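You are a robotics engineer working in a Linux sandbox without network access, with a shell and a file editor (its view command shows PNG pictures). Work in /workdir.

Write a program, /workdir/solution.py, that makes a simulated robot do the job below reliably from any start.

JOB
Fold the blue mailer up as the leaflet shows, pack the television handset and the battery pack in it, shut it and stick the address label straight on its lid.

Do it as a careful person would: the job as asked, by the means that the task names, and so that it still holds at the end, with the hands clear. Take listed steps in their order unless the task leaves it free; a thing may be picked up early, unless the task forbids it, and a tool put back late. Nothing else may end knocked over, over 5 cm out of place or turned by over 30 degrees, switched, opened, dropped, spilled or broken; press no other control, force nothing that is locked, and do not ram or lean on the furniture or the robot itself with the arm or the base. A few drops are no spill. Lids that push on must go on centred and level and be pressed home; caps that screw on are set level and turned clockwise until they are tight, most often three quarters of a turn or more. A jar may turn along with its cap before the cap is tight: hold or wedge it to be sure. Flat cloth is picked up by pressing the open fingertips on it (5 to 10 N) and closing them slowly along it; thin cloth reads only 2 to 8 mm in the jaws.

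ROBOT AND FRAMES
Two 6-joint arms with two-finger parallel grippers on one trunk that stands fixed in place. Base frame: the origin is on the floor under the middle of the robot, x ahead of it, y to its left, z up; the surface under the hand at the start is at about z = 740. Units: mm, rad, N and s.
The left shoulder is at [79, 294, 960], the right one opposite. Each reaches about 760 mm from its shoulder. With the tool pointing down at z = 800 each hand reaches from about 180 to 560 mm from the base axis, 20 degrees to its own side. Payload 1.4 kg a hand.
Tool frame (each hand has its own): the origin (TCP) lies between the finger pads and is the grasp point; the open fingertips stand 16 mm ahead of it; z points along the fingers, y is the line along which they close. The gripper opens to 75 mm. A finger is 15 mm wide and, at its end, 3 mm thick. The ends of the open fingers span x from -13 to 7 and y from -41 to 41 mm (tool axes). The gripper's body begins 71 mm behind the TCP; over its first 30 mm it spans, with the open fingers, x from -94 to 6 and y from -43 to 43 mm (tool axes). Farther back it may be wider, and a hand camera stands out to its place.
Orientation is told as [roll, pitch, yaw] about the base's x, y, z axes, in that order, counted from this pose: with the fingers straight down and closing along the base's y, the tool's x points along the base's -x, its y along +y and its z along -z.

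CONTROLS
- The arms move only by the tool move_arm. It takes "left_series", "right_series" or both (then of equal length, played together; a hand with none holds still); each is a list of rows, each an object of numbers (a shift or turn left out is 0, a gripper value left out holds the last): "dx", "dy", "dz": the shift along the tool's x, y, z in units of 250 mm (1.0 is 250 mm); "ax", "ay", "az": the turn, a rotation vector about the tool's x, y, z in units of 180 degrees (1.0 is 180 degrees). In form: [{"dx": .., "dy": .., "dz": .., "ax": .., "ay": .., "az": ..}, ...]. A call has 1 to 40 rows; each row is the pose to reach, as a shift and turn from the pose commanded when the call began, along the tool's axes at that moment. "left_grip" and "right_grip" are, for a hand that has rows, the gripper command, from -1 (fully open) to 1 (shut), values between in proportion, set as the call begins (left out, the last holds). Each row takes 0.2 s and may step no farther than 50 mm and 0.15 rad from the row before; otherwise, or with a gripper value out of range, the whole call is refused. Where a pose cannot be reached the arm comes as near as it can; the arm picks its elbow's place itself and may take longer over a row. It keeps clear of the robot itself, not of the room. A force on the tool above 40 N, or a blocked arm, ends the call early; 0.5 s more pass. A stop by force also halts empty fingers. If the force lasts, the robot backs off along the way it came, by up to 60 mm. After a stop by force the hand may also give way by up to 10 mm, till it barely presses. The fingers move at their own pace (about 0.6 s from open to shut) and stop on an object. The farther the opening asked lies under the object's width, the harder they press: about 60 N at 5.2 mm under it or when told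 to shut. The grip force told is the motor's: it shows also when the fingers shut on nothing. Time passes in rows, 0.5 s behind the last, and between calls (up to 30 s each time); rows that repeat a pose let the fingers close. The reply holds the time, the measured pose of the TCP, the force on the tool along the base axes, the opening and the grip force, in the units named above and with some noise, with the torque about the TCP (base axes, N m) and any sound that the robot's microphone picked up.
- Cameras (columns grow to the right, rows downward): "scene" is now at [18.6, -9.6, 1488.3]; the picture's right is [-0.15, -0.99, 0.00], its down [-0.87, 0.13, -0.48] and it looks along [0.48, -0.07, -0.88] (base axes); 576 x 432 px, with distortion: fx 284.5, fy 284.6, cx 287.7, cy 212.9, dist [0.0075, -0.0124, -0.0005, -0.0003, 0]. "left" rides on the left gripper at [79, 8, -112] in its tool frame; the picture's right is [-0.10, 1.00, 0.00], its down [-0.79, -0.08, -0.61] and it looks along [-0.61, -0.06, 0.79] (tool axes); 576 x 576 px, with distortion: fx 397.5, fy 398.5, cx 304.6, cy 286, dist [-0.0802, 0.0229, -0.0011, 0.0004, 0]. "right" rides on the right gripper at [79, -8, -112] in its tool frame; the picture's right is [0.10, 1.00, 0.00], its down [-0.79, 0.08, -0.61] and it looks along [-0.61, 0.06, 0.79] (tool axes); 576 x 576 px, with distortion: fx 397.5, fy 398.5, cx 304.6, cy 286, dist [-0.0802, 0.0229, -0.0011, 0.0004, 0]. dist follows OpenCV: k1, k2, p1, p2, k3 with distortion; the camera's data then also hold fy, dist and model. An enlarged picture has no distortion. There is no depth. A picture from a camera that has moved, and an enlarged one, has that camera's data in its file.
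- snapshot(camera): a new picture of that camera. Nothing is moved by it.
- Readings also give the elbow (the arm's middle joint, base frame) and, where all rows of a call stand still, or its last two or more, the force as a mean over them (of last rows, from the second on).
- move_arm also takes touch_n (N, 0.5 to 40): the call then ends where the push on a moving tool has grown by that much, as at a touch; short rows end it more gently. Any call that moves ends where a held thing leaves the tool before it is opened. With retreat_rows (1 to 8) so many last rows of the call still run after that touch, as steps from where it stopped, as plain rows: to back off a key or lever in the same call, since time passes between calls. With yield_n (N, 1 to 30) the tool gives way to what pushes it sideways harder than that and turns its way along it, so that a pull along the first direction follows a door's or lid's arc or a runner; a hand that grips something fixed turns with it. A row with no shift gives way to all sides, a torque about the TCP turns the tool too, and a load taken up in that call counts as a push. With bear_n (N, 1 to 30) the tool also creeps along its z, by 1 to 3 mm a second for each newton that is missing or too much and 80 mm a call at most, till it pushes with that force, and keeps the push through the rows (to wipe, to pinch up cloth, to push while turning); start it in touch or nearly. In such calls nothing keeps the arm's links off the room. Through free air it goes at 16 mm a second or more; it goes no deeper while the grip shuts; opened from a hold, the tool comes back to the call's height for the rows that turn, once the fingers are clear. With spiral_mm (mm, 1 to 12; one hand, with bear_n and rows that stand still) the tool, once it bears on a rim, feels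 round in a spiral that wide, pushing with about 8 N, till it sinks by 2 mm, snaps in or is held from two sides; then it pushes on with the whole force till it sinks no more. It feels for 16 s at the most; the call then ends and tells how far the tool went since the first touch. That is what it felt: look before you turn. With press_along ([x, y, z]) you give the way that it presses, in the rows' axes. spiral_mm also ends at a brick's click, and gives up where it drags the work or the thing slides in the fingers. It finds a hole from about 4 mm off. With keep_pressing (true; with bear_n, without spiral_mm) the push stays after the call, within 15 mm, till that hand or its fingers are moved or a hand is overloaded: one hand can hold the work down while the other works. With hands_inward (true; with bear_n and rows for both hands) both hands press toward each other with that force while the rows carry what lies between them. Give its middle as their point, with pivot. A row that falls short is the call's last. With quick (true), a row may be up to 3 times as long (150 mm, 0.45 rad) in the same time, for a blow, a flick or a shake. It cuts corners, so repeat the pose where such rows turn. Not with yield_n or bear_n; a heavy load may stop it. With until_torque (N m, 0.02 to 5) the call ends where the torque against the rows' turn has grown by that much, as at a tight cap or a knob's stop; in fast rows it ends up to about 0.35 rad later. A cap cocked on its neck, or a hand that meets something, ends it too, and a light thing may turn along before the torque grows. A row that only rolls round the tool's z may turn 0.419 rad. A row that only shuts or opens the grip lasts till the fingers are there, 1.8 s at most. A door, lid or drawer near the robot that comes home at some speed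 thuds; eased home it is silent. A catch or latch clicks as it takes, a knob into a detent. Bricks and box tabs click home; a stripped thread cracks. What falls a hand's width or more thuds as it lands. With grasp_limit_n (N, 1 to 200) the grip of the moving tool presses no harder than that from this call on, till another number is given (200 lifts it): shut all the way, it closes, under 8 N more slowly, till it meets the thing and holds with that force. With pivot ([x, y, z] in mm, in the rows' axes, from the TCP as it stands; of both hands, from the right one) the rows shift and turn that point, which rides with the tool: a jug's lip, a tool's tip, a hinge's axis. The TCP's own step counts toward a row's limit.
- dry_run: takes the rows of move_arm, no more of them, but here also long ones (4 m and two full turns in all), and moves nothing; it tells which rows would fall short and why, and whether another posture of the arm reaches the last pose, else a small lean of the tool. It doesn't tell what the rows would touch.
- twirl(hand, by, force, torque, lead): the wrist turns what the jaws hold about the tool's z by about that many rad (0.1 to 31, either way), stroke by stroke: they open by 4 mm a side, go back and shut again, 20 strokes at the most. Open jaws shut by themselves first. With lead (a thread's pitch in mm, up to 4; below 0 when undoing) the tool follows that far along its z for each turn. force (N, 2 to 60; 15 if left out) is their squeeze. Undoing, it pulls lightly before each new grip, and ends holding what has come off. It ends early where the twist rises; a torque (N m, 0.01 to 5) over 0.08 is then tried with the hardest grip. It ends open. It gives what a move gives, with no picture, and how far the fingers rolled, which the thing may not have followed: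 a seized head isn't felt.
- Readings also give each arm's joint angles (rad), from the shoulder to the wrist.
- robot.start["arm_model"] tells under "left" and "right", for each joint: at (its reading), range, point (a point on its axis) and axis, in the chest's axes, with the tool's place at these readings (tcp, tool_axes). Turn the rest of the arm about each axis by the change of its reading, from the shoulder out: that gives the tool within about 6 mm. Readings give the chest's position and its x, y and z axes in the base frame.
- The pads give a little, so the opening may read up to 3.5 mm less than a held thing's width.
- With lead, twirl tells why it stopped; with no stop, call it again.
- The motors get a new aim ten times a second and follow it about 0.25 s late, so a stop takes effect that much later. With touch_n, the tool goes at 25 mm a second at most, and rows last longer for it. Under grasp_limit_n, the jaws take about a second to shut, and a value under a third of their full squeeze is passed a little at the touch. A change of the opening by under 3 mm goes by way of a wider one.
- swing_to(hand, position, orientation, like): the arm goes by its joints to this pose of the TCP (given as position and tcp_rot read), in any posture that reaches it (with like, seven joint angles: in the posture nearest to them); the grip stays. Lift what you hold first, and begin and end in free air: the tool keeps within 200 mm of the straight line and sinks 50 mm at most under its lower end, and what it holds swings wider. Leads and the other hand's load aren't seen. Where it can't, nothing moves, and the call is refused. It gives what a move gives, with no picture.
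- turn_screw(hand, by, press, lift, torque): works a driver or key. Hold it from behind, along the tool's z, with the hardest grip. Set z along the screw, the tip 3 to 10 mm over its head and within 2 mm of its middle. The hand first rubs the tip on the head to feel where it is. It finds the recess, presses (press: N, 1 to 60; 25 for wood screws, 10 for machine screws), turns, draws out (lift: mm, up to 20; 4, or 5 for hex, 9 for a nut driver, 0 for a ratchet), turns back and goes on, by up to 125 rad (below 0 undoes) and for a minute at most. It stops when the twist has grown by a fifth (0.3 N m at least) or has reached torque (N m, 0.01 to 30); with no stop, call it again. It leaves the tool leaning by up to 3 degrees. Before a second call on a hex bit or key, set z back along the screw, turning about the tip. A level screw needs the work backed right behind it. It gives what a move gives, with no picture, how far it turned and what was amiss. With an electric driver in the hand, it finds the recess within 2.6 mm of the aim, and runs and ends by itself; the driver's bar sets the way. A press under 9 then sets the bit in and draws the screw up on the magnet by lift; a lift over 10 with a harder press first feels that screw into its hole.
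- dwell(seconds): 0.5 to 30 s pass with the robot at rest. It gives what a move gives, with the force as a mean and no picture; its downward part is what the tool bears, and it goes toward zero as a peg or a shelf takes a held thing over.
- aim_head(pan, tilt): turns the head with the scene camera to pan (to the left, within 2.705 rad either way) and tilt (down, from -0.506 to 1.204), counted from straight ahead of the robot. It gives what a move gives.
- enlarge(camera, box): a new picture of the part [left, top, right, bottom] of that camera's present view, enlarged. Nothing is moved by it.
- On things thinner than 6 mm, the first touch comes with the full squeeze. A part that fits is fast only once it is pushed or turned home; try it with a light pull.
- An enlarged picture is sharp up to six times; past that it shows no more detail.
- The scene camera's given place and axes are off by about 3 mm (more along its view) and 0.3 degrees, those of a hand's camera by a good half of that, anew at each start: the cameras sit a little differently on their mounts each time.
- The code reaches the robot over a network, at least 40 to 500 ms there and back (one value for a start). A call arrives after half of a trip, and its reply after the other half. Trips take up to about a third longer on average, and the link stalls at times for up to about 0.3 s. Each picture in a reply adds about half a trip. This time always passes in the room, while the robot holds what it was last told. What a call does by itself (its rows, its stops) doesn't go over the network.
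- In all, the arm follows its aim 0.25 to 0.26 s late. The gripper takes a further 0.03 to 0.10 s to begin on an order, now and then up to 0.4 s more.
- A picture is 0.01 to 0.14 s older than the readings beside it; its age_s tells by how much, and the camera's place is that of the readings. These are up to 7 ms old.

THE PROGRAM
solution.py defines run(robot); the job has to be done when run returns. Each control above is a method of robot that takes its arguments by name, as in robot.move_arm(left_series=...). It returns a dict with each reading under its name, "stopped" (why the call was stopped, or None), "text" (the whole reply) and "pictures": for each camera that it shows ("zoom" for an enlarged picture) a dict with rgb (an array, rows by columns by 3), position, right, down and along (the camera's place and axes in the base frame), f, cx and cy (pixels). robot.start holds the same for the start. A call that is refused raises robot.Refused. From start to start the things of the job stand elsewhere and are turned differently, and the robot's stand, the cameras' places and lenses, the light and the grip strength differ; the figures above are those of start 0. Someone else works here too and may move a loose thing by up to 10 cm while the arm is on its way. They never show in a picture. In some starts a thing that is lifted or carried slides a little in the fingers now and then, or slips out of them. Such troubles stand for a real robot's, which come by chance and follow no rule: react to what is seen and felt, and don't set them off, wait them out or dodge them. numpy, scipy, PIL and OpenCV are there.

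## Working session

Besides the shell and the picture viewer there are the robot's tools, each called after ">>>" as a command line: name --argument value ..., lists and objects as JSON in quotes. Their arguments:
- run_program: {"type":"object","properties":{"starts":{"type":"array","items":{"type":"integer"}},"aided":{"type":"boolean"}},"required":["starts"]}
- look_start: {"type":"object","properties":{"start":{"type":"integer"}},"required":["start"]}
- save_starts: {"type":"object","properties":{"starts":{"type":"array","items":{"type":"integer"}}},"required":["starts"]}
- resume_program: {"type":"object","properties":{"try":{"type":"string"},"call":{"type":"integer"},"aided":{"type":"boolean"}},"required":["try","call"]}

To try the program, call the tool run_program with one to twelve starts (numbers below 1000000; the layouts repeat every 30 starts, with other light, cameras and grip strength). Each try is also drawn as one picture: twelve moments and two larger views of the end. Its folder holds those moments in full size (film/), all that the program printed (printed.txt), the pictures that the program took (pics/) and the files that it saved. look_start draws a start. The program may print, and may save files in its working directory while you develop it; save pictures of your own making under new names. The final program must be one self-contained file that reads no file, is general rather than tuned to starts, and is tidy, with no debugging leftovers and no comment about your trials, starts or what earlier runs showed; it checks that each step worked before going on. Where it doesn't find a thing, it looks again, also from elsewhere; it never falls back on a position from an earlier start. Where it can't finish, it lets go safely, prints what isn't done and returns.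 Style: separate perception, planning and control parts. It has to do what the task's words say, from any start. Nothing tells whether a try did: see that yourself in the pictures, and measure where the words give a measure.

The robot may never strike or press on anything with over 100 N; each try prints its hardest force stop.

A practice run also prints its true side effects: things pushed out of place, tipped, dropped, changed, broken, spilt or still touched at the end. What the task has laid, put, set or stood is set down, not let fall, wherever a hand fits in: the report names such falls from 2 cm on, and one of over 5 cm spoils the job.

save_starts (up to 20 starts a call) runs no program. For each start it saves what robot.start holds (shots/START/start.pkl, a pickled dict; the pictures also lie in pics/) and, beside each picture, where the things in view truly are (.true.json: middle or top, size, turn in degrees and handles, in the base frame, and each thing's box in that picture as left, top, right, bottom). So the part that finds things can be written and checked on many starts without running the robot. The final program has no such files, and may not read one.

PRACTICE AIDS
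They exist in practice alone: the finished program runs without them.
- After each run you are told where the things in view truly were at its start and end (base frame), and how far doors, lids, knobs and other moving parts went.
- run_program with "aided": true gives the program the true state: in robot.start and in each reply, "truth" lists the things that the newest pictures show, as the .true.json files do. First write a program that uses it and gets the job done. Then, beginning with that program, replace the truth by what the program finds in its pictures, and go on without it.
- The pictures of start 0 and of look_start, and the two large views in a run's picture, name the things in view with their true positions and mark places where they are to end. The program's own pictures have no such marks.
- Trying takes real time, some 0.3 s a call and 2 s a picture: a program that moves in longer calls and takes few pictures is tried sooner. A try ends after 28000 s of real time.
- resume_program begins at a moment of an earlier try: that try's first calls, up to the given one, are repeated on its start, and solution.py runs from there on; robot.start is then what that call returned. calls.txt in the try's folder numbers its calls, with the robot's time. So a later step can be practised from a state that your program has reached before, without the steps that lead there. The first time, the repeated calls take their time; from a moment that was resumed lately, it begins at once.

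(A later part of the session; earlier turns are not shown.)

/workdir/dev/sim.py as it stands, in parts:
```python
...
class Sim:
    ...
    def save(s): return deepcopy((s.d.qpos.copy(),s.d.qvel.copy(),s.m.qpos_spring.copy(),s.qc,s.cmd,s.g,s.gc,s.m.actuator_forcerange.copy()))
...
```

```bash
cd /workdir; cat src/f_walls.py; cat dev/r7.py; cat dev/aided.py
```

```text
    # ---- sliding the blank ----

    def slide(self, path, points):
        """Press both hands on the card and take it through the places of a path."""
        tracks = {}
        for side, point in points.items():
            spots = [place.world(point) for place in path]
            drags = [3 * step / max(np.linalg.norm(step), 20) for step in np.diff(spots, axis=0)]
            tracks[side] = [Way(spot, dragging(side, spot), drag - 10 * UP)
                            for spot, drag in zip(spots, [np.zeros(3)] + drags)]
        self.reach({side: track[0].moved(UP * 14) for side, track in tracks.items()},
                   dict.fromkeys(SIDES, 0))
        self.bear({side: track[0] for side, track in tracks.items()}, 10)
        self.go({side: track[1:] for side, track in tracks.items()}, step=18)
        for _ in range(4):
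            lags = {side: (track[-1].point - self.hands[side].point()) * (1, 1, 0)
                    for side, track in tracks.items()}
            if max(map(np.linalg.norm, lags.values())) < 5:
                break
            self.go({side: [self.hands[side].way.moved(lag, self.hands[side].way.force, 2)]
                     for side, lag in lags.items()})
        self.lift_off(SIDES)

    def square_up(self, goal, hindrance):
        """Slide and turn the flat blank to the place where it is folded."""
        for _ in range(8):
            place = self.mailer.place
            if place.distance(goal) < 12 and abs(wrap(place.yaw - goal.yaw)) < 4:
                return
            path = route(place, goal, *hindrance)
            beyond = [abs(p.yaw - place.yaw) > 52 for p in path] + [True]
            path = path[:beyond.index(True)]
            self.slide(path, drag_points(path))
            self.park()
            self.find_blank()
        raise Setback("the blank does not follow the hands")

    # ---- the back wall ----

    def open_wing(self):
        holder = self.mailer.way((-70, 170, CARD), tool(-V, 22, unit(V + U)))
        self.pry(RIGHT, ("wing", RIGHT), (138.5, 177), turn(V, -4) @ tool(-V, 6, V), holder, 54)
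        self.go({RIGHT: [self.hands[RIGHT].way.moved(self.mailer.place.axes @ vec(34, 0, -15))]}, step=12)
        self.mailer.angles["wing", RIGHT] = rest_after(54)
        self.lift_off(SIDES)

    def grip_wing(self, holder):
        """Hold the base down with the left hand and take the right wing in the other."""
        mailer, gap = self.mailer, 42
        grip = on_wing(mailer, mailer.angles["back"], mailer.angles["lid"], 0)
        if mailer.angles["back"] < 15:
            lower = TIP - vec(0, gap / 2 + 3, 0)
            ways = [replace(grip, point=mailer.place.world(point), at=lower)
                    for point in ((160, 155, 45), (156, 178, 12), (152, 178, 3), (118, 178, 3))]
        else:
            ways = [grip.moved(-back * grip.axes @ UP) for back in (48, 0)]
        self.reach({LEFT: holder.moved(UP * 14), RIGHT: ways[0]}, {RIGHT: gap, LEFT: 0})
        self.bear({LEFT: holder}, 16)
        self.go({RIGHT: ways[1:]}, step=10)
        self.go({RIGHT: [grip.moved(rows=5)]}, {RIGHT: 0})

    def release_wing(self, wall, lid):
        """Let the creases spring back to about the given angles, and draw the fingers off."""
        free = on_wing(self.mailer, wall, lid, 0)
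        self.go({RIGHT: [free]}, step=15)
        self.go({}, {RIGHT: 30})
        self.go({RIGHT: [free.moved(-50 * free.axes @ UP)]})
        self.lift_off(SIDES)

    def raise_lid(self):
        """Fold the back wall far enough for the lid to stay off the table."""
        mailer = self.mailer
        self.grip_wing(mailer.way((15, -22, CARD), tool(-U, 14, heading(30))))
        self.go({RIGHT: [on_wing(mailer, wall, min(80 - wall, 0))
                        for wall in between(mailer.angles["back"], 96)]}, step=15)
        self.body.wait(3)
        self.go({RIGHT: [on_wing(mailer, 75, 0, 0.5)]}, step=15)
        self.release_wing(49, -2)

    def fold_back_wall(self):
        """Take the wall over by the lid's wing; the lid stays upright and so bends back."""
        mailer = self.mailer
        rest, lid = mailer.angles["back"], mailer.angles["lid"]
        self.grip_wing(mailer.way((15, -32, CARD), tool(-U, 22, heading(50))))
        self.go({LEFT: [self.hands[LEFT].way.moved(force=mailer.place.axes @ V * 3 - UP * 18)],
                 RIGHT: [on_wing(mailer, wall, np.interp(wall, (80, WALL_STOP), (lid, -62)))
                        for wall in between(rest, WALL_STOP)]}, step=15)
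        self.crease(RIGHT)
        self.go({RIGHT: [on_wing(mailer, 112, -48, 0.4)]}, step=15)
        self.release_wing(86, -33)

    def shift_to(self, goal):
        """Slide the blank, whose side walls still lie flat, a short way."""
        place = self.mailer.place
        goal = replace(goal, yaw=place.yaw + wrap(goal.yaw - place.yaw))
        self.slide([place, goal], {side: vec(128 * side, -12, CARD) for side in SIDES})

    # ---- the front wall and the ears ----

    def prop_front_wall(self):
        """Tip the blank up by its lid and let its front edge down on the left fingers."""
        mailer = self.mailer
        prop = mailer.way((FRONT_EDGE[0] + 9, FRONT_EDGE[1] + 10, 2), at_front_wall(0))
        self.reach({RIGHT: tipping(mailer, -10), LEFT: prop.moved(mailer.place.axes @ vec(0, -26, 12))},
                   dict.fromkeys(SIDES, 0))
        self.go({RIGHT: [tipping(mailer, angle) for angle in between(-10, 25, 4)]})
        DEV.get("hook", lambda *_: 0)("tipped")  # DEV
        self.go({LEFT: [prop.moved(UP * 5, rows=5), prop.moved(force=-3 * UP, rows=4)]})
        self.go({RIGHT: [tipping(mailer, angle) for angle in between(25, -8, 5)]})
        DEV.get("hook", lambda *_: 0)("let down")  # DEV
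        mailer.place = replace(mailer.place, x=mailer.place.x + 4)

    def fold_front_wall(self):
        mailer, ahead = self.mailer, self.mailer.place.axes @ V
        first = max(mailer.angles["front"], 16)
        flat = mailer.angles["front"] < 12
        if flat:
            self.prop_front_wall()
        else:
            self.reach({LEFT: behind_front_wall(mailer, first, 0).moved(-14 * ahead)}, {LEFT: 0})
        holder = mailer.way((10, 8, CARD), tool(heading(-14), 27, -U), -20 * UP)
        self.reach({RIGHT: holder.moved(UP * 30)}, {RIGHT: 0})
        left = self.hands[LEFT].way
        self.go({RIGHT: [holder.moved(UP * 14), holder.moved(UP * 4, -UP * 2, 5), replace(holder, rows=8)],
                 LEFT: [left, left, left.moved(force=flat * (4 * ahead - 3 * UP))]})
        DEV.get("hook", lambda *_: 0)("propped")  # DEV
        ways = [behind_front_wall(mailer, angle) for angle in (first, *between(first, WALL_STOP, 6))]
        ways[0].rows = 6
        self.go({LEFT: ways, RIGHT: [resisting(holder, way) for way in ways]}, step=15)
        DEV.get("hook", lambda *_: 0)("over")  # DEV
        self.crease(LEFT)
        self.go({LEFT: [behind_front_wall(mailer, *way) for way in ((112, 0.4), (80, 0), (60, 0))]},
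                step=15)
        self.lift_off(SIDES, 70)

    def fold_ears(self, side, walls):
        mailer = self.mailer
        holder = mailer.way((-140 * side, -12, CARD), tool(-side * U - 0.4 * V, 22, side * U))
        self.reach({-side: holder.moved(UP * 14), side: watching(mailer, side)}, dict.fromkeys(SIDES, 0))
        self.bear({-side: holder}, 14)
        for wall in walls:
            rest = mailer.angles[wall + " ear", side]
            self.twist_ear(side, wall, self.nudge_back_ear(side) if wall == "back" and rest < 28 else rest)
        self.lift_off([-side], 70)
        self.withdraw()

    def nudge_back_ear(self, side):
        """Push a back ear out from under the wing; tell the angle at which it will rest."""
        mailer, top = self.mailer, 92
        rest, outward = mailer.angles["back ear", side], mailer.place.axes @ U * side
        start = behind_ear(mailer, side, rest, 0, 13)
        self.reach({side: start.moved(40 * outward)})
        self.go({side: [start] + [behind_ear(mailer, side, a) for a in between(rest, top)]}, step=12)
        self.go({side: [self.hands[side].way.moved(force=self.hands[side].way.force, rows=4),
                        behind_ear(mailer, side, 60, 0), behind_ear(mailer, side, 40, 0).moved(35 * outward)]})
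        self.lift_off([side], 70)
        return rest_after(top) - 4

    def twist_ear(self, side, wall, rest):
        """Take an ear in the fingers and turn it far enough for it to rest square to its wall."""
        mailer, first = self.mailer, max(rest, 14)
        grip = on_ear(mailer, wall, side, first)
        astride = replace(grip, point=on_ear(mailer, wall, side, rest).point)
        self.reach({side: astride.moved(-48 * astride.axes @ UP)}, {side: 34})
        self.go({side: [astride]}, step=15)
        self.go({side: [grip.moved(rows=5)]}, {side: 0}, grasp_limit_n=25)
        self.go({side: [on_ear(mailer, wall, side, angle) for angle in between(first, 150)]})
        self.body.wait(10)
        self.go({side: [on_ear(mailer, wall, side, angle) for angle in between(150, 90)]})
        self.go({}, {side: 18}, grasp_limit_n=200)
        self.lift_off([side], 55)

    # ---- the side walls ----

    def roll_side_wall(self, side):
        mailer = self.mailer
        holder = holding(mailer, -side, 45).moved(force=-18 * UP)
        self.pry(side, ("inner", side), vec(side * 224.5, 0), at_side_wall(side, 4, -4), holder, 60)
        self.go({side: [rolling(mailer, side, outer) for outer in (20, 32, 44)]}, step=10)
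        for gap, ways in rolling_over(mailer, side):
            DEV["chunk"] = DEV.get("roll chunk", 40)  # DEV
            self.go({side: ways}, {side: gap}, step=10)
            DEV.get("hook", lambda *_: 0)(gap)  # DEV
        self.go({}, {side: 30})
        self.lift_off([side], 100)
        self.lift_off([-side], 80)
@guarded
def run(robot):
    DEV['quiet']=('scene','hand','park','checkpoint','bear','watch','calibrate','reach'); DEV['plan']=1
    j=restore(robot,'065','g20'); go=j.body.insist
    m=j.mailer; ax=at_side_wall(RIGHT,13,0); H=[j.hands[LEFT].way]
    def w(u,z,f,rows=3): return m.way((u,0,z),ax,(0,0,-f),rows=rows)
    go({RIGHT:[w(95,22,4)],LEFT:H},{RIGHT:10.5})
    go({RIGHT:[w(95,22,6,6)],LEFT:H},{RIGHT:0},grasp_limit_n=15)
    for f in(12,18,24): go({RIGHT:[w(95,20,f)]})
    j.eyes.hand(RIGHT)
    go({RIGHT:[w(95,20,0)]})
    go({},{RIGHT:14},grasp_limit_n=200)
    go({},{RIGHT:24}); j.eyes.hand(RIGHT)
def aided_look(self, camera='scene'):
    if type(self.body.robot).__name__ == 'Sim':
        self.body.call('snapshot', camera=camera); self.mailer = Mailer(true_place(), true_angles()); DEV['place'] = self.mailer.place
    else: shot(self)
Job.look = aided_look
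def shot(j,tag='',cams=()):
    p=j.mailer.place; n0=DEV['n']; j.eyes.scene(p.world([(u,v,w) for u in(-140,140) for v in(60,200) for w in(40,170)])); j.eyes.scene(p.world([(u,v,w) for u in(-240,240) for v in(-120,230) for w in(0,150)]))
    for s in cams: j.eyes.hand(s)
    t=true_place(); b=j.bias; j.mailer=Mailer(Place(t.x+b[0],t.y+b[1],t.yaw+b[2]),true_angles()); DEV['place']=j.mailer.place; DEV['age']=DEV['n']-n0; log('##',tag,truth_text()); DEV['age']=0
def watch(j,tag,ck=True):
    j.go({s:[watching(j.mailer,s)] for s in SIDES},step=45,free=True); shot(j,tag,SIDES)
    DEV.setdefault('data',[]).append((tag,DEV['n'],deepcopy(DEV['truth']))); pickle.dump(DEV['data'],open('data.pkl','wb'))
    if ck: checkpoint(j,tag)
    return j.mailer.angles
from copy import deepcopy
```

```bash
cd /workdir; cat dev/dev.py; ls runs/066*/ runs/066*/pics; cut -c1-240 runs/066*/log.txt; cat dev/r6.py dev/r5.py dev/r4.py
```

```text
# ---- development helpers (never part of the final file) ----
import os, pickle, time
np.set_printoptions(precision=1, suppress=True, linewidth=200)
TRUTHNAME = {'front': 'front wall', 'back': 'back wall', 'lid': 'lid', 'flap': 'tuck flap'}
SHORT = {'front': 'F', 'back': 'B', 'lid': 'L', 'flap': 'T'}
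for s_, w_ in ((1, 'right'), (-1, 'left')):
    for k_, t_, a_ in (('front ear', 'front ear', 'fe'), ('back ear', 'back ear', 'be'), ('wing', 'lid wing', 'w'), ('outer', 'outer wall', 'o'), ('top', 'wall top', 't'), ('inner', 'inner wall', 'i')):
        TRUTHNAME[k_, s_] = w_ + ' ' + t_; SHORT[k_, s_] = w_[0].upper() + a_
DEV = {'n': 0, 'truth': {}, 'file': None, 'place': None, 'tag': '', 'echo': False}
def log(*a):
    line = ' '.join(str(x) for x in a)
    if DEV['echo']: print(line); return
    if DEV['file'] is None: DEV['file'] = open('log.txt', 'w')
    DEV['file'].write(line + '\n'); DEV['file'].flush()
def take_truth(reply):
    for t in reply.get('truth') or []: DEV['truth'][t['name']] = dict(t, n=DEV['n'])
def true_angles():
    return {k: DEV['truth'].get('blue mailer ' + n, {'now': 0.0})['now'] for k, n in TRUTHNAME.items()}
def true_place(name='blue mailer'):
    t = DEV['truth'][name]; return Place(t['centre'][0], t['centre'][1], t['yaw'])
def angle_text(A): return ' '.join(f'{SHORT[k]}={a:.0f}' + '?' * (DEV['truth'].get('blue mailer ' + TRUTHNAME[k], {}).get('n', 0) < DEV['n'] - DEV.get('age', 0)) for k, a in A.items() if abs(a) > 1.5)
def truth_text():
    if 'blue mailer' not in DEV['truth']: return ''
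    p = true_place(); return f"box({p.x:.0f},{p.y:.0f},{p.yaw:.0f},t{DEV['truth']['blue mailer'].get('tilt')}) " + angle_text(true_angles())
def trace(body, name, reply):
    import sys
    DEV['n'] += 1; take_truth(reply)
    f = sys._getframe(2); names = []
    while f and len(names) < 2:
        if f.f_code.co_name not in ('go', 'call', 'wait', '<lambda>', '<listcomp>', '<dictcomp>', 'move'): names.append(f.f_code.co_name)
        f = f.f_back
    o = f"[{DEV['n']}] {'<'.join(names)}"
    if 'left_position' in reply:
        P = DEV['place'] or Place(0, 0, 0); o += f" t={reply['t']:.0f}"
        for h in body.hands.values():
            if np.linalg.norm(h.read_tcp - getattr(h, 'logged', 0)) > 1.5 or abs(h.gap - getattr(h, 'lgap', 0)) > 1.5:
                o += f" |{h.name[0]}{P.local(h.point()).round().astype(int)} P{(h.push() @ P.axes).round(1)} g{h.gap:.0f}"+(f" plan{P.local(h.way.point+h.way.axes@(TIP-h.way.at)).round().astype(int)}{(h.way.force@P.axes).round().astype(int)}" if DEV.get('plan') else ''); h.logged = h.read_tcp; h.lgap = h.gap
        for line in reply['text'].split('\n'):
            if line and not line.startswith(('t:', 'left_', 'right_', 'chest', 'head', 'left joints', 'right joints', 'stops so far')): o += '\n      > ' + line[:200]
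    quiet = DEV.get('quiet') and any(q in names[0] for q in DEV['quiet']) and '>' not in o
    if reply.get('truth') and not quiet:
        now = truth_text().split(); o += ' ' + ' '.join(x for x in now if x not in DEV.get('last', ()) and x[-1] != '?'); DEV['last'] = [x.rstrip('?') for x in now]
    if type(body.robot).__name__ == 'Sim': o += '   ' + body.robot.contacts()
    if not quiet: log(o.rstrip())
def guarded(f):
    def run(robot):
        import traceback
        t0 = time.time(); take_truth(robot.start)
        try: f(robot)
        except Exception as e: log(traceback.format_exc()); print('EXC', repr(e)[:150])
        log('real time', round(time.time() - t0))
    return run
def enc(x, memo):
    t = type(x)
    if t.__name__ in ('Thing',): return ('@thing', x.name)
    if isinstance(x, tuple) and hasattr(x, '_fields'): return ('@nt', t.__name__, [enc(v, memo) for v in x])
    if t in (list, tuple): return t(enc(v, memo) for v in x)
    if t is dict: return ('@dict', [(enc(k, memo), enc(v, memo)) for k, v in x.items()])
    if globals().get(t.__name__) is t and hasattr(x, '__dict__'):
        if id(x) in memo: return ('@ref', id(x))
        memo[id(x)] = 1
        return ('@obj', t.__name__, id(x), {k: enc(v, memo) for k, v in vars(x).items() if k not in ('robot', 'go') and not (t.__name__ == 'Picture' and k in ('rgb', 'blue', 'green', 'light'))})
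    return x
def dec(x, memo):
    if type(x) is tuple and x and isinstance(x[0], str):
        if x[0] == '@thing': return [t for t in (HANDSET, BATTERY, LABEL, FEEDER) if t.name == x[1]][0]
        if x[0] == '@nt': return globals()[x[1]](*[dec(v, memo) for v in x[2]])
        if x[0] == '@dict': return {dec(k, memo): dec(v, memo) for k, v in x[1]}
        if x[0] == '@ref': return memo[x[1]]
        if x[0] == '@obj':
            o = memo[x[2]] = object.__new__(globals()[x[1]]); o.__dict__.update({k: dec(v, memo) for k, v in x[3].items()}); return o
    if type(x) in (list, tuple): return type(x)(dec(v, memo) for v in x)
    return x
def checkpoint(job, name):
    if type(job.body.robot).__name__ == 'Sim': return
    job.body.wait(0.5); job.body.sounds = ''
    pickle.dump((enc(job, {}), DEV['n'], DEV['truth']), open(f'ck_{name}.pkl', 'wb')); log(f"=== checkpoint {name} at call {DEV['n']}"); print('ck', name, DEV['n'])
def restore(robot, run, name):
    import glob
    x, DEV['n'], DEV['truth'] = pickle.load(open(glob.glob(f'/workdir/runs/{run}*/ck_{name}.pkl')[0], 'rb'))
    job = dec(x, {}); job.body.robot = robot; job.go = job.body.go; DEV['place'] = job.mailer.place; take_truth(robot.start)
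    for h in job.hands.values():
        before = h.read_tcp; h.read(robot.start); log('restored', h.name, h.read_tcp - before)
    return job
BALLS=np.array([[93, 1, -121, 8], [89, 0, -35, 6], [-20, -16, -60, 17], [24, -106, -93, -6], [-44, -3, -216, 43], [-152, -44, -94, -6], [-114, 85, -103, -10], [-148, -5, -29, -31], [-118, -8, -197, 25], [-118, 0, -165, 32], [-80, -30, -28, 2], [18, 6, -155, 19], [-56, -27, -180, 14], [-173, -79, -72, -14], [-96, 16, -75, 8], [-32, 5, -176, 31], [-54, -4, -30, 10], [-88, -47, -76, 4]],float); BLINK=[5, 5, 5, 5, 5, 5, 5, 5, 4, 4, 5, 2, 4, 2, 5, 5, 5, 5]
def link_frames(arm,q):
    total,shift,out=np.eye(3),np.zeros(3),[]
    for point,axis,angle in zip(arm.points,arm.axes,q-arm.home):
        step=rotation(axis*angle); shift=shift+total@(point-step@point); total=total@step
        M=np.eye(4); M[:3,:3]=total; M[:3,3]=shift; out.append(M)
    return np.array(out)
def balls(arm,q,cache={}):
    key=arm.points[0,1]>0
    if key not in cache:
        T=np.eye(4); T[:3,3],T[:3,:3]=arm.pose(np.zeros(6)); cache[key]=np.linalg.inv(link_frames(arm,np.zeros(6)))@T
    M=(link_frames(arm,q)@cache[key])[BLINK]; return np.einsum('kij,kj->ki',M[:,:3,:3],BALLS[:,:3])+M[:,:3,3]
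def arms_gap(a,b):
    D=np.linalg.norm(a[:,None]-b[None],axis=2)-BALLS[:,3][:,None]-BALLS[:,3][None]; i,j=np.unravel_index(D.argmin(),D.shape)
    return D.min(),f'{BLINK[i]}{BALLS[i,:3].astype(int).tolist()}>{BLINK[j]}{BALLS[j,:3].astype(int).tolist()}'.replace(' ','')
def check_rows(body,rows):
    worst={}; q={s:h.arm.solve(h.told.tcp,h.told.axes,h.told.goal)[0] for s,h in body.hands.items()}
    for i in range(0,len(next(iter(rows.values())))):
        for s in rows:
            r=rows[s][i]; h=body.hands[s]; q[s]=h.arm.solve(r.tcp,r.axes,q[s])[0]
            for k,x in((h.name+' trunk',trunk_gap(r.tcp,r.axes)+8),(h.name+' joint',np.degrees(np.minimum(q[s]-h.arm.low,h.arm.high-q[s]).min())*4)):
                if x<worst.get(k,(8,))[0]: worst[k]=(round(x),i)
        x,w=arms_gap(*(balls(body.hands[s].arm,q[s]) for s in(LEFT,RIGHT)))
        if x<worst.get('arms',(8,))[0]: worst['arms']=(round(x),i,w)
    if worst: log('   NEAR',worst)
runs/066_start19/:
calls.txt
film
film.png
log.txt
pics
printed.txt
solution.py

runs/066_start19/pics:
274_right.json
274_right.png
278_right.json
278_right.png
restored right [ 2.6 -0.3  5.5]
restored left [0.1 0.1 0.1]
[221] insist<run t=523 |r[90  4 30] P[ 0.4  0.7 -6.9] g12 plan[95  0 22][ 0  0 -4] box(414,72,-86,t0) F=83 B=83 Rfe=90 Rbe=90 Rw=25 Ro=90 Rt=71 Ri=102 Lbe=87
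[222] insist<run t=525 Rbe=89 Ri=103
[223] insist<run t=527 |r[91  3 28] P[  0.1   0.7 -15.1] g12 plan[95  0 20][  0   0 -12]
[224] insist<run t=528 |r[92  2 26] P[  0.1   0.5 -20.1] g12 plan[95  0 20][  0   0 -18] Rfe=89 Ri=104
[225] insist<run t=530 |r[95 -5 -1] P[  1.8  -1.7 -15.5] g9 plan[95  0 20][  0   0 -24] box(414,71,-86,t0) Rfe=90 Rbe=90 Rt=79 Ri=101
[227] insist<run t=533 |r[94 -2  3] P[ 2.  -1.3  7.4] g9 plan[95  0 20][0 0 0] Rfe=89 Rbe=89 Ri=102
[228] insist<run t=535 |r[94 -2  2] P[ 1.9 -1.3  7.6] g14 plan[95  0 20][0 0 0] Rbe=90 Rt=78 Ri=101
[229] insist<run t=536 |r[94 -3  2] P[ 2.  -1.3  7.6] g24 plan[95  0 20][0 0 0] Rbe=89
real time 43
class Done(Exception): pass
@guarded
def run(robot):
    DEV['quiet']=('scene','hand','park','checkpoint','bear','watch','calibrate','reach'); DEV['plan']=1
    j=restore(robot,'060','ears')
    def hook(tag):
        if tag==34: raise Done
    DEV['hook']=hook
    try: j.roll_side_wall(RIGHT)
    except Done: pass
    m=j.mailer; ax=at_side_wall(RIGHT,13,0)
    def w(u,z,f,rows=3): return m.way((u,0,z),ax,(0,0,-f),rows=rows)
    j.go({RIGHT:[w(90,26,2)]},{RIGHT:20}); checkpoint(j,'g20')
    j.go({RIGHT:[w(93,24,3)]},{RIGHT:14})
    j.go({RIGHT:[w(95,22,4)]},{RIGHT:10.5})
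    j.go({RIGHT:[w(95,22,6,6)]},{RIGHT:0},grasp_limit_n=15)
    for f in(12,18,24): j.go({RIGHT:[w(95,20,f)]})
    j.eyes.hand(RIGHT)
    j.go({RIGHT:[w(95,20,0)]})
    j.go({},{RIGHT:14},grasp_limit_n=200)
    j.go({},{RIGHT:24}); j.eyes.hand(RIGHT)
@guarded
def run(robot):
    DEV['quiet']=('scene','hand','park','checkpoint','lift_off','bear','watch','calibrate','reach')
    j=restore(robot,'046','shift')
    def hook(tag):
        p=j.mailer.place; j.eyes.scene(p.world([(u,v,w) for u in(-160,160) for v in(-130,130) for w in(0,120)])); log('##',tag,truth_text())
    DEV['plan']=1
    j.fold_front_wall()
    if watch(j,'front')['front']<68: return
    for s in (LEFT,RIGHT): j.fold_ears(s,('front','back')); shot(j)
    A=watch(j,'ears')
def peek(j,side,tag,half=70,pic=True):
    h=j.hands[side]; c={LEFT:(296,222),RIGHT:(296,222)}[side]
    if pic: j.body.call('enlarge',camera=h.name,box=[c[0]-half,c[1]-half,c[0]+half,c[1]+half])
    P=j.mailer.place; log('   ',tag,P.local(h.point(h.way.at)).round(1),(h.force@P.axes).round(),truth_text())
@guarded
def run(robot):
    DEV['quiet']=('scene','hand','park','checkpoint','lift_off','bear','watch','calibrate','reach','peek','run')
    j=restore(robot,'046','shift'); m=j.mailer; gap=24
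    holder=m.way((10,8,CARD),tool(heading(-14),27,-U),(0,-1,-18)); inward=m.place.axes@V
    for k,(f,thrust,top) in enumerate(((10,6,(3,7,14)),(24,5,(3,7,14)),(15,5,(7,20,35,50)))):
        m=j.mailer; axes=turn(U,f)@turn(V,-22)@tool(heading(180)); at=vec(7,-gap/2,16)
        def w(a,th):
            x=m.push('front',FRONT_EDGE,a,axes,at=at); return x.moved(force=x.force+m.place.axes@turn(U,-a)@V*th)
        out=w(0,0).moved(-6*inward-UP)
        if k==0:
            j.reach({LEFT:out.moved(UP*14),RIGHT:holder.moved(UP*14)},{LEFT:gap,RIGHT:0}); j.bear({RIGHT:holder})
        else: j.go({LEFT:[out.moved(UP*14)]},free=True)
        j.bear({LEFT:out},2); peek(j,LEFT,'down',pic=k<2)
        j.go({LEFT:[w(0,0).moved(force=3*inward-1.5*UP,rows=10)]}); peek(j,LEFT,'slide',pic=k<2)
        j.go({LEFT:[w(0,thrust).moved(force=w(0,thrust).force-1.5*UP,rows=6)]}); peek(j,LEFT,'press',pic=k<2)
        j.go({LEFT:[replace(w(0,thrust),rows=4)]}); peek(j,LEFT,'ease',pic=k==2)
        for a in top:
            j.go({LEFT:[replace(w(a,thrust),rows=3+3*(k==2))]}); peek(j,LEFT,a)
        j.go({LEFT:[w(a*.7,0).moved(-4*inward),w(0,0).moved(-10*inward+(12+10*k)*UP)]}); shot(j)
    j.lift_off(SIDES)
```

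```bash
cd /workdir; cat src/b_perception.py src/b_things.py; cat dev/h.py
```

```text
# ======================================================================================
# Perception: pictures, the flat blank and the calibration of the hands against it
# ======================================================================================

CARD_TINT = 0.75            # log(blue / red) of the card, over that of the table


class Picture:
    """A picture with its camera's lens and place, and its colours measured against the table's."""

    def __init__(self, data):
        self.rgb = cv2.GaussianBlur(data["rgb"].astype(np.float32), (0, 0), 0.7)
        self.position = vec(*data["position"])
        self.axes = Rotation.from_matrix(
            np.column_stack([data["right"], data["down"], data["along"]])).as_matrix()
        self.focal = vec(data["f"], data.get("fy", data["f"]))
        self.centre = vec(data["cx"], data["cy"])
        self.distortion = data.get("dist", np.zeros(5))
        self.size = vec(*self.rgb.shape[1::-1])
        self.reading = None
        red, green, blue = np.log(self.rgb + 6).transpose(2, 0, 1)
        layers = np.dstack([blue - red, 2 * green - red - blue, self.rgb.sum(2)])
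        table = self._table_colour(layers)
        self.blue = (layers[..., 0] - table[0]) / CARD_TINT
        self.green = layers[..., 1] - table[1]
        self.light = layers[..., 2] / table[2]

    def _table_colour(self, layers):
        """The colour that the greener of the plain pixels on the table top have."""
        x, y = np.mgrid[270:640:4.0, -560:460:4.0]
        seen = self.sample(layers, self.project(np.stack([x, y, x * 0 + TABLE], -1))).reshape(-1, 3)
        plain = seen[(np.abs(seen[:, 0]) < 0.3) & (seen[:, 2] > 150) & (seen[:, 1] > 0.05)]
        if len(plain) < 30:
            return vec(0, 0.14, np.percentile(layers[..., 2], 80))
        return np.median(plain[plain[:, 1] >= np.percentile(plain[:, 1], 25)], 0)

    def moved(self, change):
        """The same picture with its camera shifted and turned (mm, rad)."""
        other = copy(self)
        other.position = self.position + change[:3]
        other.axes = rotation(change[3:]) @ self.axes
        return other

    def project(self, points):
        local = (points - self.position) @ self.axes
        flat = np.clip(local[..., :2] / np.maximum(local[..., 2:], 1), -1.3, 1.3)
        k1, k2, p1, p2, k3 = self.distortion
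        x, y = flat[..., 0], flat[..., 1]
        r2 = x * x + y * y
        gain = 1 + r2 * (k1 + r2 * (k2 + r2 * k3))
        bent = np.stack([x * gain + 2 * p1 * x * y + p2 * (r2 + 2 * x * x),
                         y * gain + 2 * p2 * x * y + p1 * (r2 + 2 * y * y)], -1)
        return bent * self.focal + self.centre

    def sample(self, layer, pixels):
        """A layer's values at pixels; not a number outside the picture."""
        pixels = pixels.astype(np.float32)
        return cv2.remap(layer, pixels[..., 0], pixels[..., 1], cv2.INTER_LINEAR,
                         borderMode=cv2.BORDER_CONSTANT, borderValue=np.nan)


class TopView:
    """A picture laid out on a level plane: rows run along x and columns along y."""

    def __init__(self, picture, height, cell, low=(100, -680), high=(860, 680)):
        self.low, self.cell = vec(*low), cell
        x, y = np.meshgrid(np.arange(low[0], high[0], cell), np.arange(low[1], high[1], cell),
                           indexing="ij")
        self.points = np.stack([x, y, np.full(x.shape, TABLE + height)], -1)
        pixels = picture.project(self.points)
        self.blue, self.green, self.light = (
            picture.sample(layer, pixels) for layer in (picture.blue, picture.green, picture.light))
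        self.card = self.blue > 0.5
        self.table = (np.abs(self.blue) < 0.2) & (self.green > -0.08) & (self.light > 0.5)


def blank_mask(yaw, cell, radius):
    """The flat blank turned by a yaw, on a square grid round the middle of its base."""
    mask = np.zeros((2 * radius + 1,) * 2, np.uint8)
    for panel in PANELS.values():
        corners = (panel.outline @ turn(UP, yaw).T)[:, 1::-1] / cell + radius
        cv2.fillPoly(mask, [np.round(corners * 16).astype(np.int32)], 1, shift=4)
    return mask


def match_blank(picture, near=None):
    """A coarse place of the flat blank, anywhere or near a given one; None if there is none."""
    cell, radius = 5.0, 62
    view = TopView(picture, CARD, cell)
    evidence = np.pad(view.card.astype(np.float32) - view.table, radius)
    allowed = np.ones(view.card.shape, bool)
    yaws = np.arange(-180, 180, 3.0)
    if near:
        allowed = np.linalg.norm(view.points - near.origin, axis=-1) < 70
        yaws = near.yaw + np.arange(-12, 13, 3.0)
    best, place = 0.0, None
    for yaw in yaws:
        mask = blank_mask(yaw, cell, radius).astype(np.float32)
        template = 3 * mask - 2 * cv2.dilate(mask, np.ones((7, 7)))
        score = cv2.matchTemplate(evidence, template, cv2.TM_CCORR) * allowed / mask.sum()
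        if score.max() > best:
            best, place = score.max(), Place(*view.points.reshape(-1, 3)[score.argmax(), :2], yaw)
    return place if best > (0.15 if near else 0.6) else None


def _rim():
    """Points along the flat blank's outer edge, and the directions away from the card."""
    mask = cv2.morphologyEx(blank_mask(0, 1.0, 300), cv2.MORPH_CLOSE, np.ones((7, 7)))
    points, normals = [], []
    for panel in PANELS.values():
        for a, b in zip(panel.outline, np.roll(panel.outline, -1, 0)):
            count = int(np.linalg.norm(b - a) / 6)
            normal = np.cross(unit(b - a), UP)
            for point in (a + (b - a) * (i + 0.5) / count for i in range(count)):
                u, v = (point + 5 * normal)[:2].round().astype(int) + 300
                at_tab = abs(point[0]) > 224 and 15 < abs(point[1]) < 41
                at_notch = abs(point[0]) < 12 and point[1] < 0
                if not (mask[u, v] or at_tab or at_notch):
                    points.append(point)
                    normals.append(normal)
    return np.array(points), np.array(normals)


RIM_POINTS, RIM_NORMALS = _rim()


def find_rim(picture, place, reach):
    """Where the picture steps from card to table, across the rim and within `reach` px of it."""
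    points = place.world(RIM_POINTS)
    pixels = picture.project(points)
    normals = unit(picture.project(place.world(RIM_POINTS + RIM_NORMALS)) - pixels + 1e-9)
    steps = np.arange(-reach - 4, reach + 4.1, 0.5)
    lines = pixels[:, None] + steps[:, None] * normals[:, None]
    blue, light = picture.sample(picture.blue, lines), picture.sample(picture.light, lines)
    valid = (blue[:, :-16] > 0.6) & (blue[:, 16:] < 0.35) & (light[:, 16:] > 0.55)
    fall = np.where(valid, blue[:, 6:-10] - blue[:, 10:-6], 0)
    found = fall.max(1) > 0.2
    near_peak = np.abs(np.arange(fall.shape[1]) - fall.argmax(1)[:, None]) <= 3
    weights = (np.maximum(fall, 0) * near_peak)[found]
    shifts = weights @ steps[8:-8] / weights.sum(1)
    return points[found], pixels[found] + shifts[:, None] * normals[found], normals[found]


def fit_blank(picture, place):
    """The place of the flat blank, refined from a coarse one; None if it does not fit."""
    for reach in (14, 7, 3):
        points, targets, normals = find_rim(picture, place, reach)
        if len(points) < 60:
            return None
        local = place.local(points)
        fit = least_squares(
            lambda p: ((picture.project(Place(*p).world(local)) - targets) * normals).sum(1),
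            vec(place.x, place.y, place.yaw), loss="soft_l1", f_scale=1.0)
        place = Place(*fit.x)
    return place


Sighting = namedtuple("Sighting", "place position axes spread")


def sight_blank(picture, guess):
    """The camera's pose against the flat blank, as if that lay exactly at the guess."""
    coarse = match_blank(picture, guess)
    if coarse is None:
        return None
    twist = np.radians(guess.yaw - coarse.yaw) * UP
    change = np.r_[guess.world(coarse.local(picture.position)) - picture.position, twist]
    scale = vec(1, 1, 1, 0.004, 0.004, 0.004)

    def misfit(trial):
        off = ((picture.moved(trial).project(points) - targets) * normals).sum(1)
        return np.r_[off, trial / scale / 40]

    for reach in (30, 18, 10, 5, 3):
        points, targets, normals = find_rim(picture.moved(change), guess, reach)
        if len(points) < 30:
            return None
        fit = least_squares(misfit, change, loss="soft_l1" if reach > 10 else "cauchy",
                            f_scale=max(0.7, reach / 8), x_scale=scale)
        change = fit.x
    if np.median(np.abs(fit.fun)) > 0.8:
        return None
    seen = picture.moved(change)
    return Sighting(guess, seen.position, seen.axes, 2 * np.linalg.inv(fit.jac.T @ fit.jac))


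class Calibration:
    """How far the joints and the cameras' mounts are off, from sightings of the flat blank."""
    SCENE = 0
    MOUNT = {SCENE: slice(0, 6), RIGHT: slice(6, 12), LEFT: slice(12, 18)}
    JOINTS = {RIGHT: slice(18, 24), LEFT: slice(24, 30)}
    PRIOR = np.r_[2.5, 2.5, 4, [0.004] * 3, [1.2, 1.2, 1.8, 0.002, 0.002, 0.002] * 2,
                  [0.015, 0.015, 0.015, 0.06, 0.06, 0.06] * 2]
    NOISE = {SCENE: vec(0.3, 0.3, 0.3, 3e-4, 3e-4, 3e-4),
             RIGHT: vec(1, 1, 1, 0.005, 0.005, 0.005), LEFT: vec(1, 1, 1, 0.005, 0.005, 0.005)}

    def __init__(self, hands, pictures):
        self.hands = hands
        self.mounts = {}
        for side, hand in hands.items():
            picture = Picture(pictures[hand.name])
            self.mounts[side] = (hand.read_axes.T @ (picture.position - hand.read_tcp),
                                 hand.read_axes.T @ picture.axes)
        self.values = np.zeros(30)
        self.places = []
        self.sightings = []

    def reading(self, camera, picture):
        """What the robot says of a camera's pose: the pose itself, or its arm's joints."""
        if camera == self.SCENE:
            return picture.position, picture.axes
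        (shift, mount), hand = self.mounts[camera], self.hands[camera]
        axes = picture.axes @ mount.T
        return hand.arm.solve(picture.position - axes @ shift, axes, hand.joints)[0]

    def pose(self, camera, reading, values):
        if camera == self.SCENE:
            position, axes = reading
        else:
            tcp, tool_axes = self.hands[camera].arm.pose(reading + values[self.JOINTS[camera]])
            shift, mount = self.mounts[camera]
            position, axes = tcp + tool_axes @ shift, tool_axes @ mount
        error = values[self.MOUNT[camera]]
        return position + axes @ error[:3], axes @ rotation(error[3:])

    def picture(self, camera, data):
        """A picture with its camera's pose corrected."""
        picture = Picture(data)
        picture.reading = self.reading(camera, picture)
        picture.position, picture.axes = self.pose(camera, picture.reading, self.values)
        return picture

    def learn(self, place, pictures):
        """Take in pictures of the blank lying near one place; tell how many each camera gave."""
        counts = dict.fromkeys(self.MOUNT, 0)
        for camera, picture in pictures:
            sighting = sight_blank(picture, place)
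            if sighting:
                spread = sighting.spread + np.diag(self.NOISE[camera] ** 2)
                whiten = np.linalg.inv(np.linalg.cholesky(spread))
                self.sightings.append((len(self.places), camera, picture.reading, sighting, whiten))
                counts[camera] += 1
        self.places.append(vec(place.x, place.y, place.yaw))
        fit = least_squares(self._misfit, np.r_[self.values, np.ravel(self.places)],
                            loss="soft_l1", f_scale=2.0,
                            x_scale=np.r_[self.PRIOR, np.ones(3 * len(self.places))])
        self.values, self.places = fit.x[:30], list(fit.x[30:].reshape(-1, 3))
        for side, hand in self.hands.items():
            hand.recalibrate(self.values[self.JOINTS[side]])
        log("calibration", counts, np.degrees(self.values[18:]), self.values[:18] / self.PRIOR[:18], "rms", np.sqrt((fit.fun[:-30 - 3 * len(self.places)].reshape(-1, 6) ** 2).mean(1)), self.places)  # DEV
        return counts

    def _misfit(self, unknowns):
        values, places, rows = unknowns[:30], unknowns[30:].reshape(-1, 3), []
        for index, camera, reading, seen, whiten in self.sightings:
            place = Place(*places[index])
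            position, axes = self.pose(camera, reading, values)
            back = seen.place.axes @ place.axes.T
            rows.append(whiten @ np.r_[seen.place.world(place.local(position)) - seen.position,
                                       rotvec(back @ axes @ seen.axes.T)])
        return np.r_[np.ravel(rows), values / self.PRIOR, np.ravel(places - self.places) / 30]


# ======================================================================================
# Perception: the loose things
# ======================================================================================

Thing = namedtuple("Thing", "name length width bottom top")
HANDSET = Thing("television handset", 136, 42, 0, 17)
BATTERY = Thing("battery pack", 60, 45, 0, 16)
LABEL = Thing("address label", 85, 62, 75, 75)
FEEDER = Thing("label feeder", 122, 122, 0, 75)


def corners(thing, margin=0.0):
    """A thing's corners in its own frame, whose x runs along its length."""
    x, y = thing.length / 2 + margin, thing.width / 2 + margin
    return np.array([(a * x, b * y, z) for z in (thing.top, thing.bottom)
                     for a, b in ((1, 1), (-1, 1), (-1, -1), (1, -1))], float)


def feeder_of(label):
    """The feeder's place from that of the label, whose x points to its free end."""
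    return Place(*label.world(-40 * U)[:2], label.yaw)


def ramp(values, zero, one):
    return np.clip((values - zero) / (one - zero), 0, 1)


def outline_layer(picture, thing):
    """For each pixel, from 0 to 1, how far it may belong to the thing."""
    if thing is LABEL:
        return (ramp(picture.light - 2.5 * picture.green, 1.3, 1.55)
                * ramp(np.abs(picture.blue), 0.55, 0.35))
    foreign = [ramp(picture.green, -0.04, -0.11), ramp(picture.light, 0.6, 0.35),
               ramp(picture.blue, -0.25, -0.6)]
    return np.max(foreign, 0) * ramp(picture.blue, 0.45, 0.25)


def looks_like(picture, thing, place):
    """Whether the print and the surroundings at a place are those of the thing."""
    def share(mask, margin=-3.0, shift=0.0):
        face = place.world(corners(thing, margin)[:4] + shift * U)
        total, area = cover(mask.astype(np.float32), picture.project(face))
        return total / max(area, 1)

    if thing is BATTERY:
        return share((picture.green > 0.3) & (picture.blue < -0.6)) > 0.5
    if thing is HANDSET:
        red = (picture.green < -0.3) & (picture.blue < -0.3)
        keys = picture.light > 1.2 * cv2.blur(picture.light, (15, 15))
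        return 0.002 < share(red) < 0.1 and share(keys) > 0.03
    dark = (picture.light < 0.8) & (picture.blue < 0.5)
    return 0.02 < share(picture.light < 1.15) < 0.5 and share(dark, 20) - share(dark) / 3 > 0.3


def cover(layer, polygon):
    """The sum of a layer over a convex polygon, and the polygon's area."""
    low = np.clip(np.floor(polygon.min(0)).astype(int) - 1, 0, None)
    patch = layer[low[1]:max(int(polygon[:, 1].max()) + 3, 0),
                  low[0]:max(int(polygon[:, 0].max()) + 3, 0)]
    if patch.size == 0:
        return 0.0, 0.0
    fine = np.zeros(np.array(patch.shape) * 4, np.uint8)
    hull = cv2.convexHull(np.round(((polygon - low) * 4 + 1.5) * 16).astype(np.int32))
    cv2.fillConvexPoly(fine, hull, 255, shift=4)
    mask = cv2.resize(fine, patch.shape[::-1], interpolation=cv2.INTER_AREA) / 255
    return (mask * patch).sum(), mask.sum()


def climb(score, start, steps, rounds=5):
    """Maximise a score by trying steps along each unknown, halving them round by round."""
    best, value = np.array(start, float), score(start)
    for size in 0.5 ** np.arange(rounds):
        for _ in range(8):
            before = value
            for move in np.vstack([steps, -steps]) * size:
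                trial = score(best + move)
                if trial > value:
                    best, value = best + move, trial
            if value == before:
                break
    return best, value


def find_thing(picture, thing, near=None):
    """Where a thing lies (its yaw is that of its length, up to a half turn), or None."""
    layer = outline_layer(picture, thing)
    scale = picture.focal[0] / np.linalg.norm(picture.position - vec(400, 0, TABLE))
    layer = np.maximum(layer, _small_holes(layer, (50 * scale) ** 2))

    def score(p):
        total, area = cover(layer, picture.project(Place(*p).world(corners(thing))))
        return total - area / 2

    for guess in _candidates(picture, thing, layer, near):
        place = Place(*climb(score, guess, np.diag([4.0, 4.0, 4.0]))[0])
        outline = picture.project(place.world(corners(thing)))
        total, area = cover(layer, outline)
        wide_total, wide_area = cover(layer, picture.project(place.world(corners(thing, 10))))
        whole = (outline > 0).all() and (outline < picture.size).all() and total > 0.82 * area
        alone = wide_total - total < 0.4 * (wide_area - area)
        if DEV.get("v"): print("   cand", thing.name, guess, whole, round(total / max(area, 1), 2), round((wide_total - total) / max(wide_area - area, 1), 2), looks_like(picture, thing, place))  # DEV
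        if whole and alone and looks_like(picture, thing, place):
            return replace(place, yaw=180 + wrap(place.yaw, 180))
    return None


def _small_holes(layer, largest):
    labels, _ = ndimage.label(layer < 0.5)
    holes = (np.bincount(labels.ravel()) < largest)[labels] & (labels > 0)
    return cv2.dilate(holes.astype(np.float32), np.ones((3, 3)))


def _candidates(picture, thing, layer, near):
    """The few places where a patch of about the thing's shape stands out best."""
    cell, radius = 4.0, 24
    view = TopView(picture, thing.top, cell)
    layer = np.nan_to_num(picture.sample(layer, picture.project(view.points)), nan=0.6)
    layer = np.pad(layer, radius, constant_values=0.6)
    grid = np.stack(np.mgrid[-radius:radius + 1, -radius:radius + 1], -1) * cell
    yaws, scores = np.arange(0, 180, 10.0), []
    for yaw in yaws:
        beyond = (np.abs(grid @ turn(UP, yaw)[:2, :2]) - corners(thing)[0, :2]).max(-1)
        inner, ring = beyond < 0, (beyond > 8) & (beyond < 24)
        template = (inner / inner.sum() - ring / ring.sum()).astype(np.float32)
        scores.append(cv2.matchTemplate(layer, template, cv2.TM_CCORR))
    best, turns = np.max(scores, 0), yaws[np.argmax(scores, 0)]
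    if near:
        best[np.linalg.norm(view.points - near.origin, axis=-1) > 170] = 0
    best[view.points[..., 0] > (620 if thing is LABEL else 780)] = 0
    for _ in range(6):
        index = np.unravel_index(best.argmax(), best.shape)
        if best[index] < 0.45:
            return
        yield vec(*view.points[index][:2], turns[index])
        best[np.linalg.norm(view.points - view.points[index], axis=-1) < 50] = 0
import glob
open('/tmp/all.py','w').write(''.join(open(f).read() for f in sorted(glob.glob('/workdir/src/*.py'))))
for f_ in ['/tmp/all.py','/workdir/dev/dev.py','/workdir/dev/sim.py','/workdir/dev/aided.py']: exec(compile(open(f_).read(),f_,'exec'))
from PIL import Image,ImageDraw
DEV['echo']=True
ITEMS=[('television handset',(136,42,18),Place(380,380,30),.11,(30,30,30)),('battery pack',(60,45,16),Place(520,360,10),.08,(230,200,30))]
def film(sim,calls=None,n=12,eye=(-250,-420,330),at=(0,20,50),cols=4,size=(380,300),f=560,out='/workdir/pics/s.png',place=None,times=None):
    F=[x for x in sim.frames if calls is None or calls[0]<=x[1]<=calls[1]]; P=place or sim.place()[0]; ims=[]
    for i in (np.linspace(0,len(F)-1,n).round().astype(int) if times is None else [np.argmin([abs(x[0]-t) for x in F]) for t in times]):
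        im=Image.fromarray(sim.draw(P.world(eye),P.world(at),size,f,F[i][2])); ImageDraw.Draw(im).text((3,3),f'[{F[i][1]}] {F[i][0]:.1f}',fill=(200,0,0),font_size=14); ims.append(np.array(im))
    while len(ims)%cols: ims.append(ims[0]*0)
    Image.fromarray(np.vstack([np.hstack(ims[k:k+cols]) for k in range(0,len(ims),cols)])).save(out)
class Eyes:
    def __init__(s,body): pass
def keep(sim,j,name):
    pickle.dump((sim.save(),{s:(tuple(h.told[:4]),vars(h.told.way),h.sag) for s,h in j.hands.items()}),open(f'/tmp/state_{name}.pkl','wb'))
def back(sim,j,name):
    st,H=pickle.load(open(f'/tmp/state_{name}.pkl','rb')); sim.load(st); r=sim.reply()
    for s,h in j.hands.items(): h.read(r); h.told=Row(*H[s][0],Way(**H[s][1])); h.sag=H[s][2]
    j.look()
exec(open('/workdir/dev/clear.py').read())
DEV['quiet']=('park','aided_look','reach','bear')
class Kin(Sim):
    """no physics: the arms stand where they are told, less the push"""
    def run(s,T,path):
        for h in s.arms:
            if path and h in path: s.qc[h]=path[h][-1]
            s.d.qpos[s.jq[h]]=s.qc[h] if not hasattr(s,'job') else s.goal.get(h,s.qc[h])
        mujoco.mj_kinematics(s.m,s.d)
def kin(place,angles,items=()):
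    sim=Kin(place,items); j=Job(sim); sim.job=j; sim.goal={}; rows0=j.body._rows
    def rows(ways):
        r=rows0(ways)
        for s in r: sim.goal[HAND_NAME[s]]=r[s][-1].goal
        return r
    j.body._rows=rows; j.park(gaps={1:0,-1:0}); sim.set_angles(angles); j.look(); return sim,j
Kin.__name__='Sim'
def scan(tag,angles,f,places):
    """plan a step without physics at several places; print the worst margins"""
    global log
    old=log; out=[]
    for P in places:
        near={}
        def log(*a):
            if str(a[0]).strip()=='NEAR':
                for k,v in a[1].items():
                    if v[0]<near.get(k,(99,))[0]: near[k]=v
        try: sim,j=kin(Place(*P),angles); f(j); r=''
        except Setback as e: r=str(e)[4:]
        out.append(f"{P}: {r} "+' '.join(f'{k}={v[0]}'+(' '+v[2] if len(v)>2 else '') for k,v in near.items()))
    log=old; print(tag,' | '.join(out))
```

```bash
cd /workdir; python3 - <<'E'
from PIL import Image
a=[Image.open(f'runs/066_start19/pics/{n}_right.png') for n in (274,278)]
im=Image.new('RGB',(1152,576)); [im.paste(x,(576*i,0)) for i,x in enumerate(a)]; im.save('pics/s.png')
E
ls runs/066_start19/film; cat runs/066_start19/printed.txt | head -30; tail -12 runs/066_start19/calls.txt | cut -c1-200
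```

```text
00_484s.png
01_484s.png
02_484s.png
03_513s.png
04_513s.png
05_513s.png
06_513s.png
07_513s.png
08_513s.png
09_537s.png
10_537s.png
11_537s.png
219 519.9 s move_arm
220 521.2 s dwell
221 522.9 s move_arm
222 525.2 s move_arm
223 526.8 s move_arm
224 528.4 s move_arm
225 530.5 s move_arm
226 530.8 s snapshot
227 533.0 s move_arm
228 534.9 s move_arm
229 536.2 s move_arm
230 536.5 s snapshot
```

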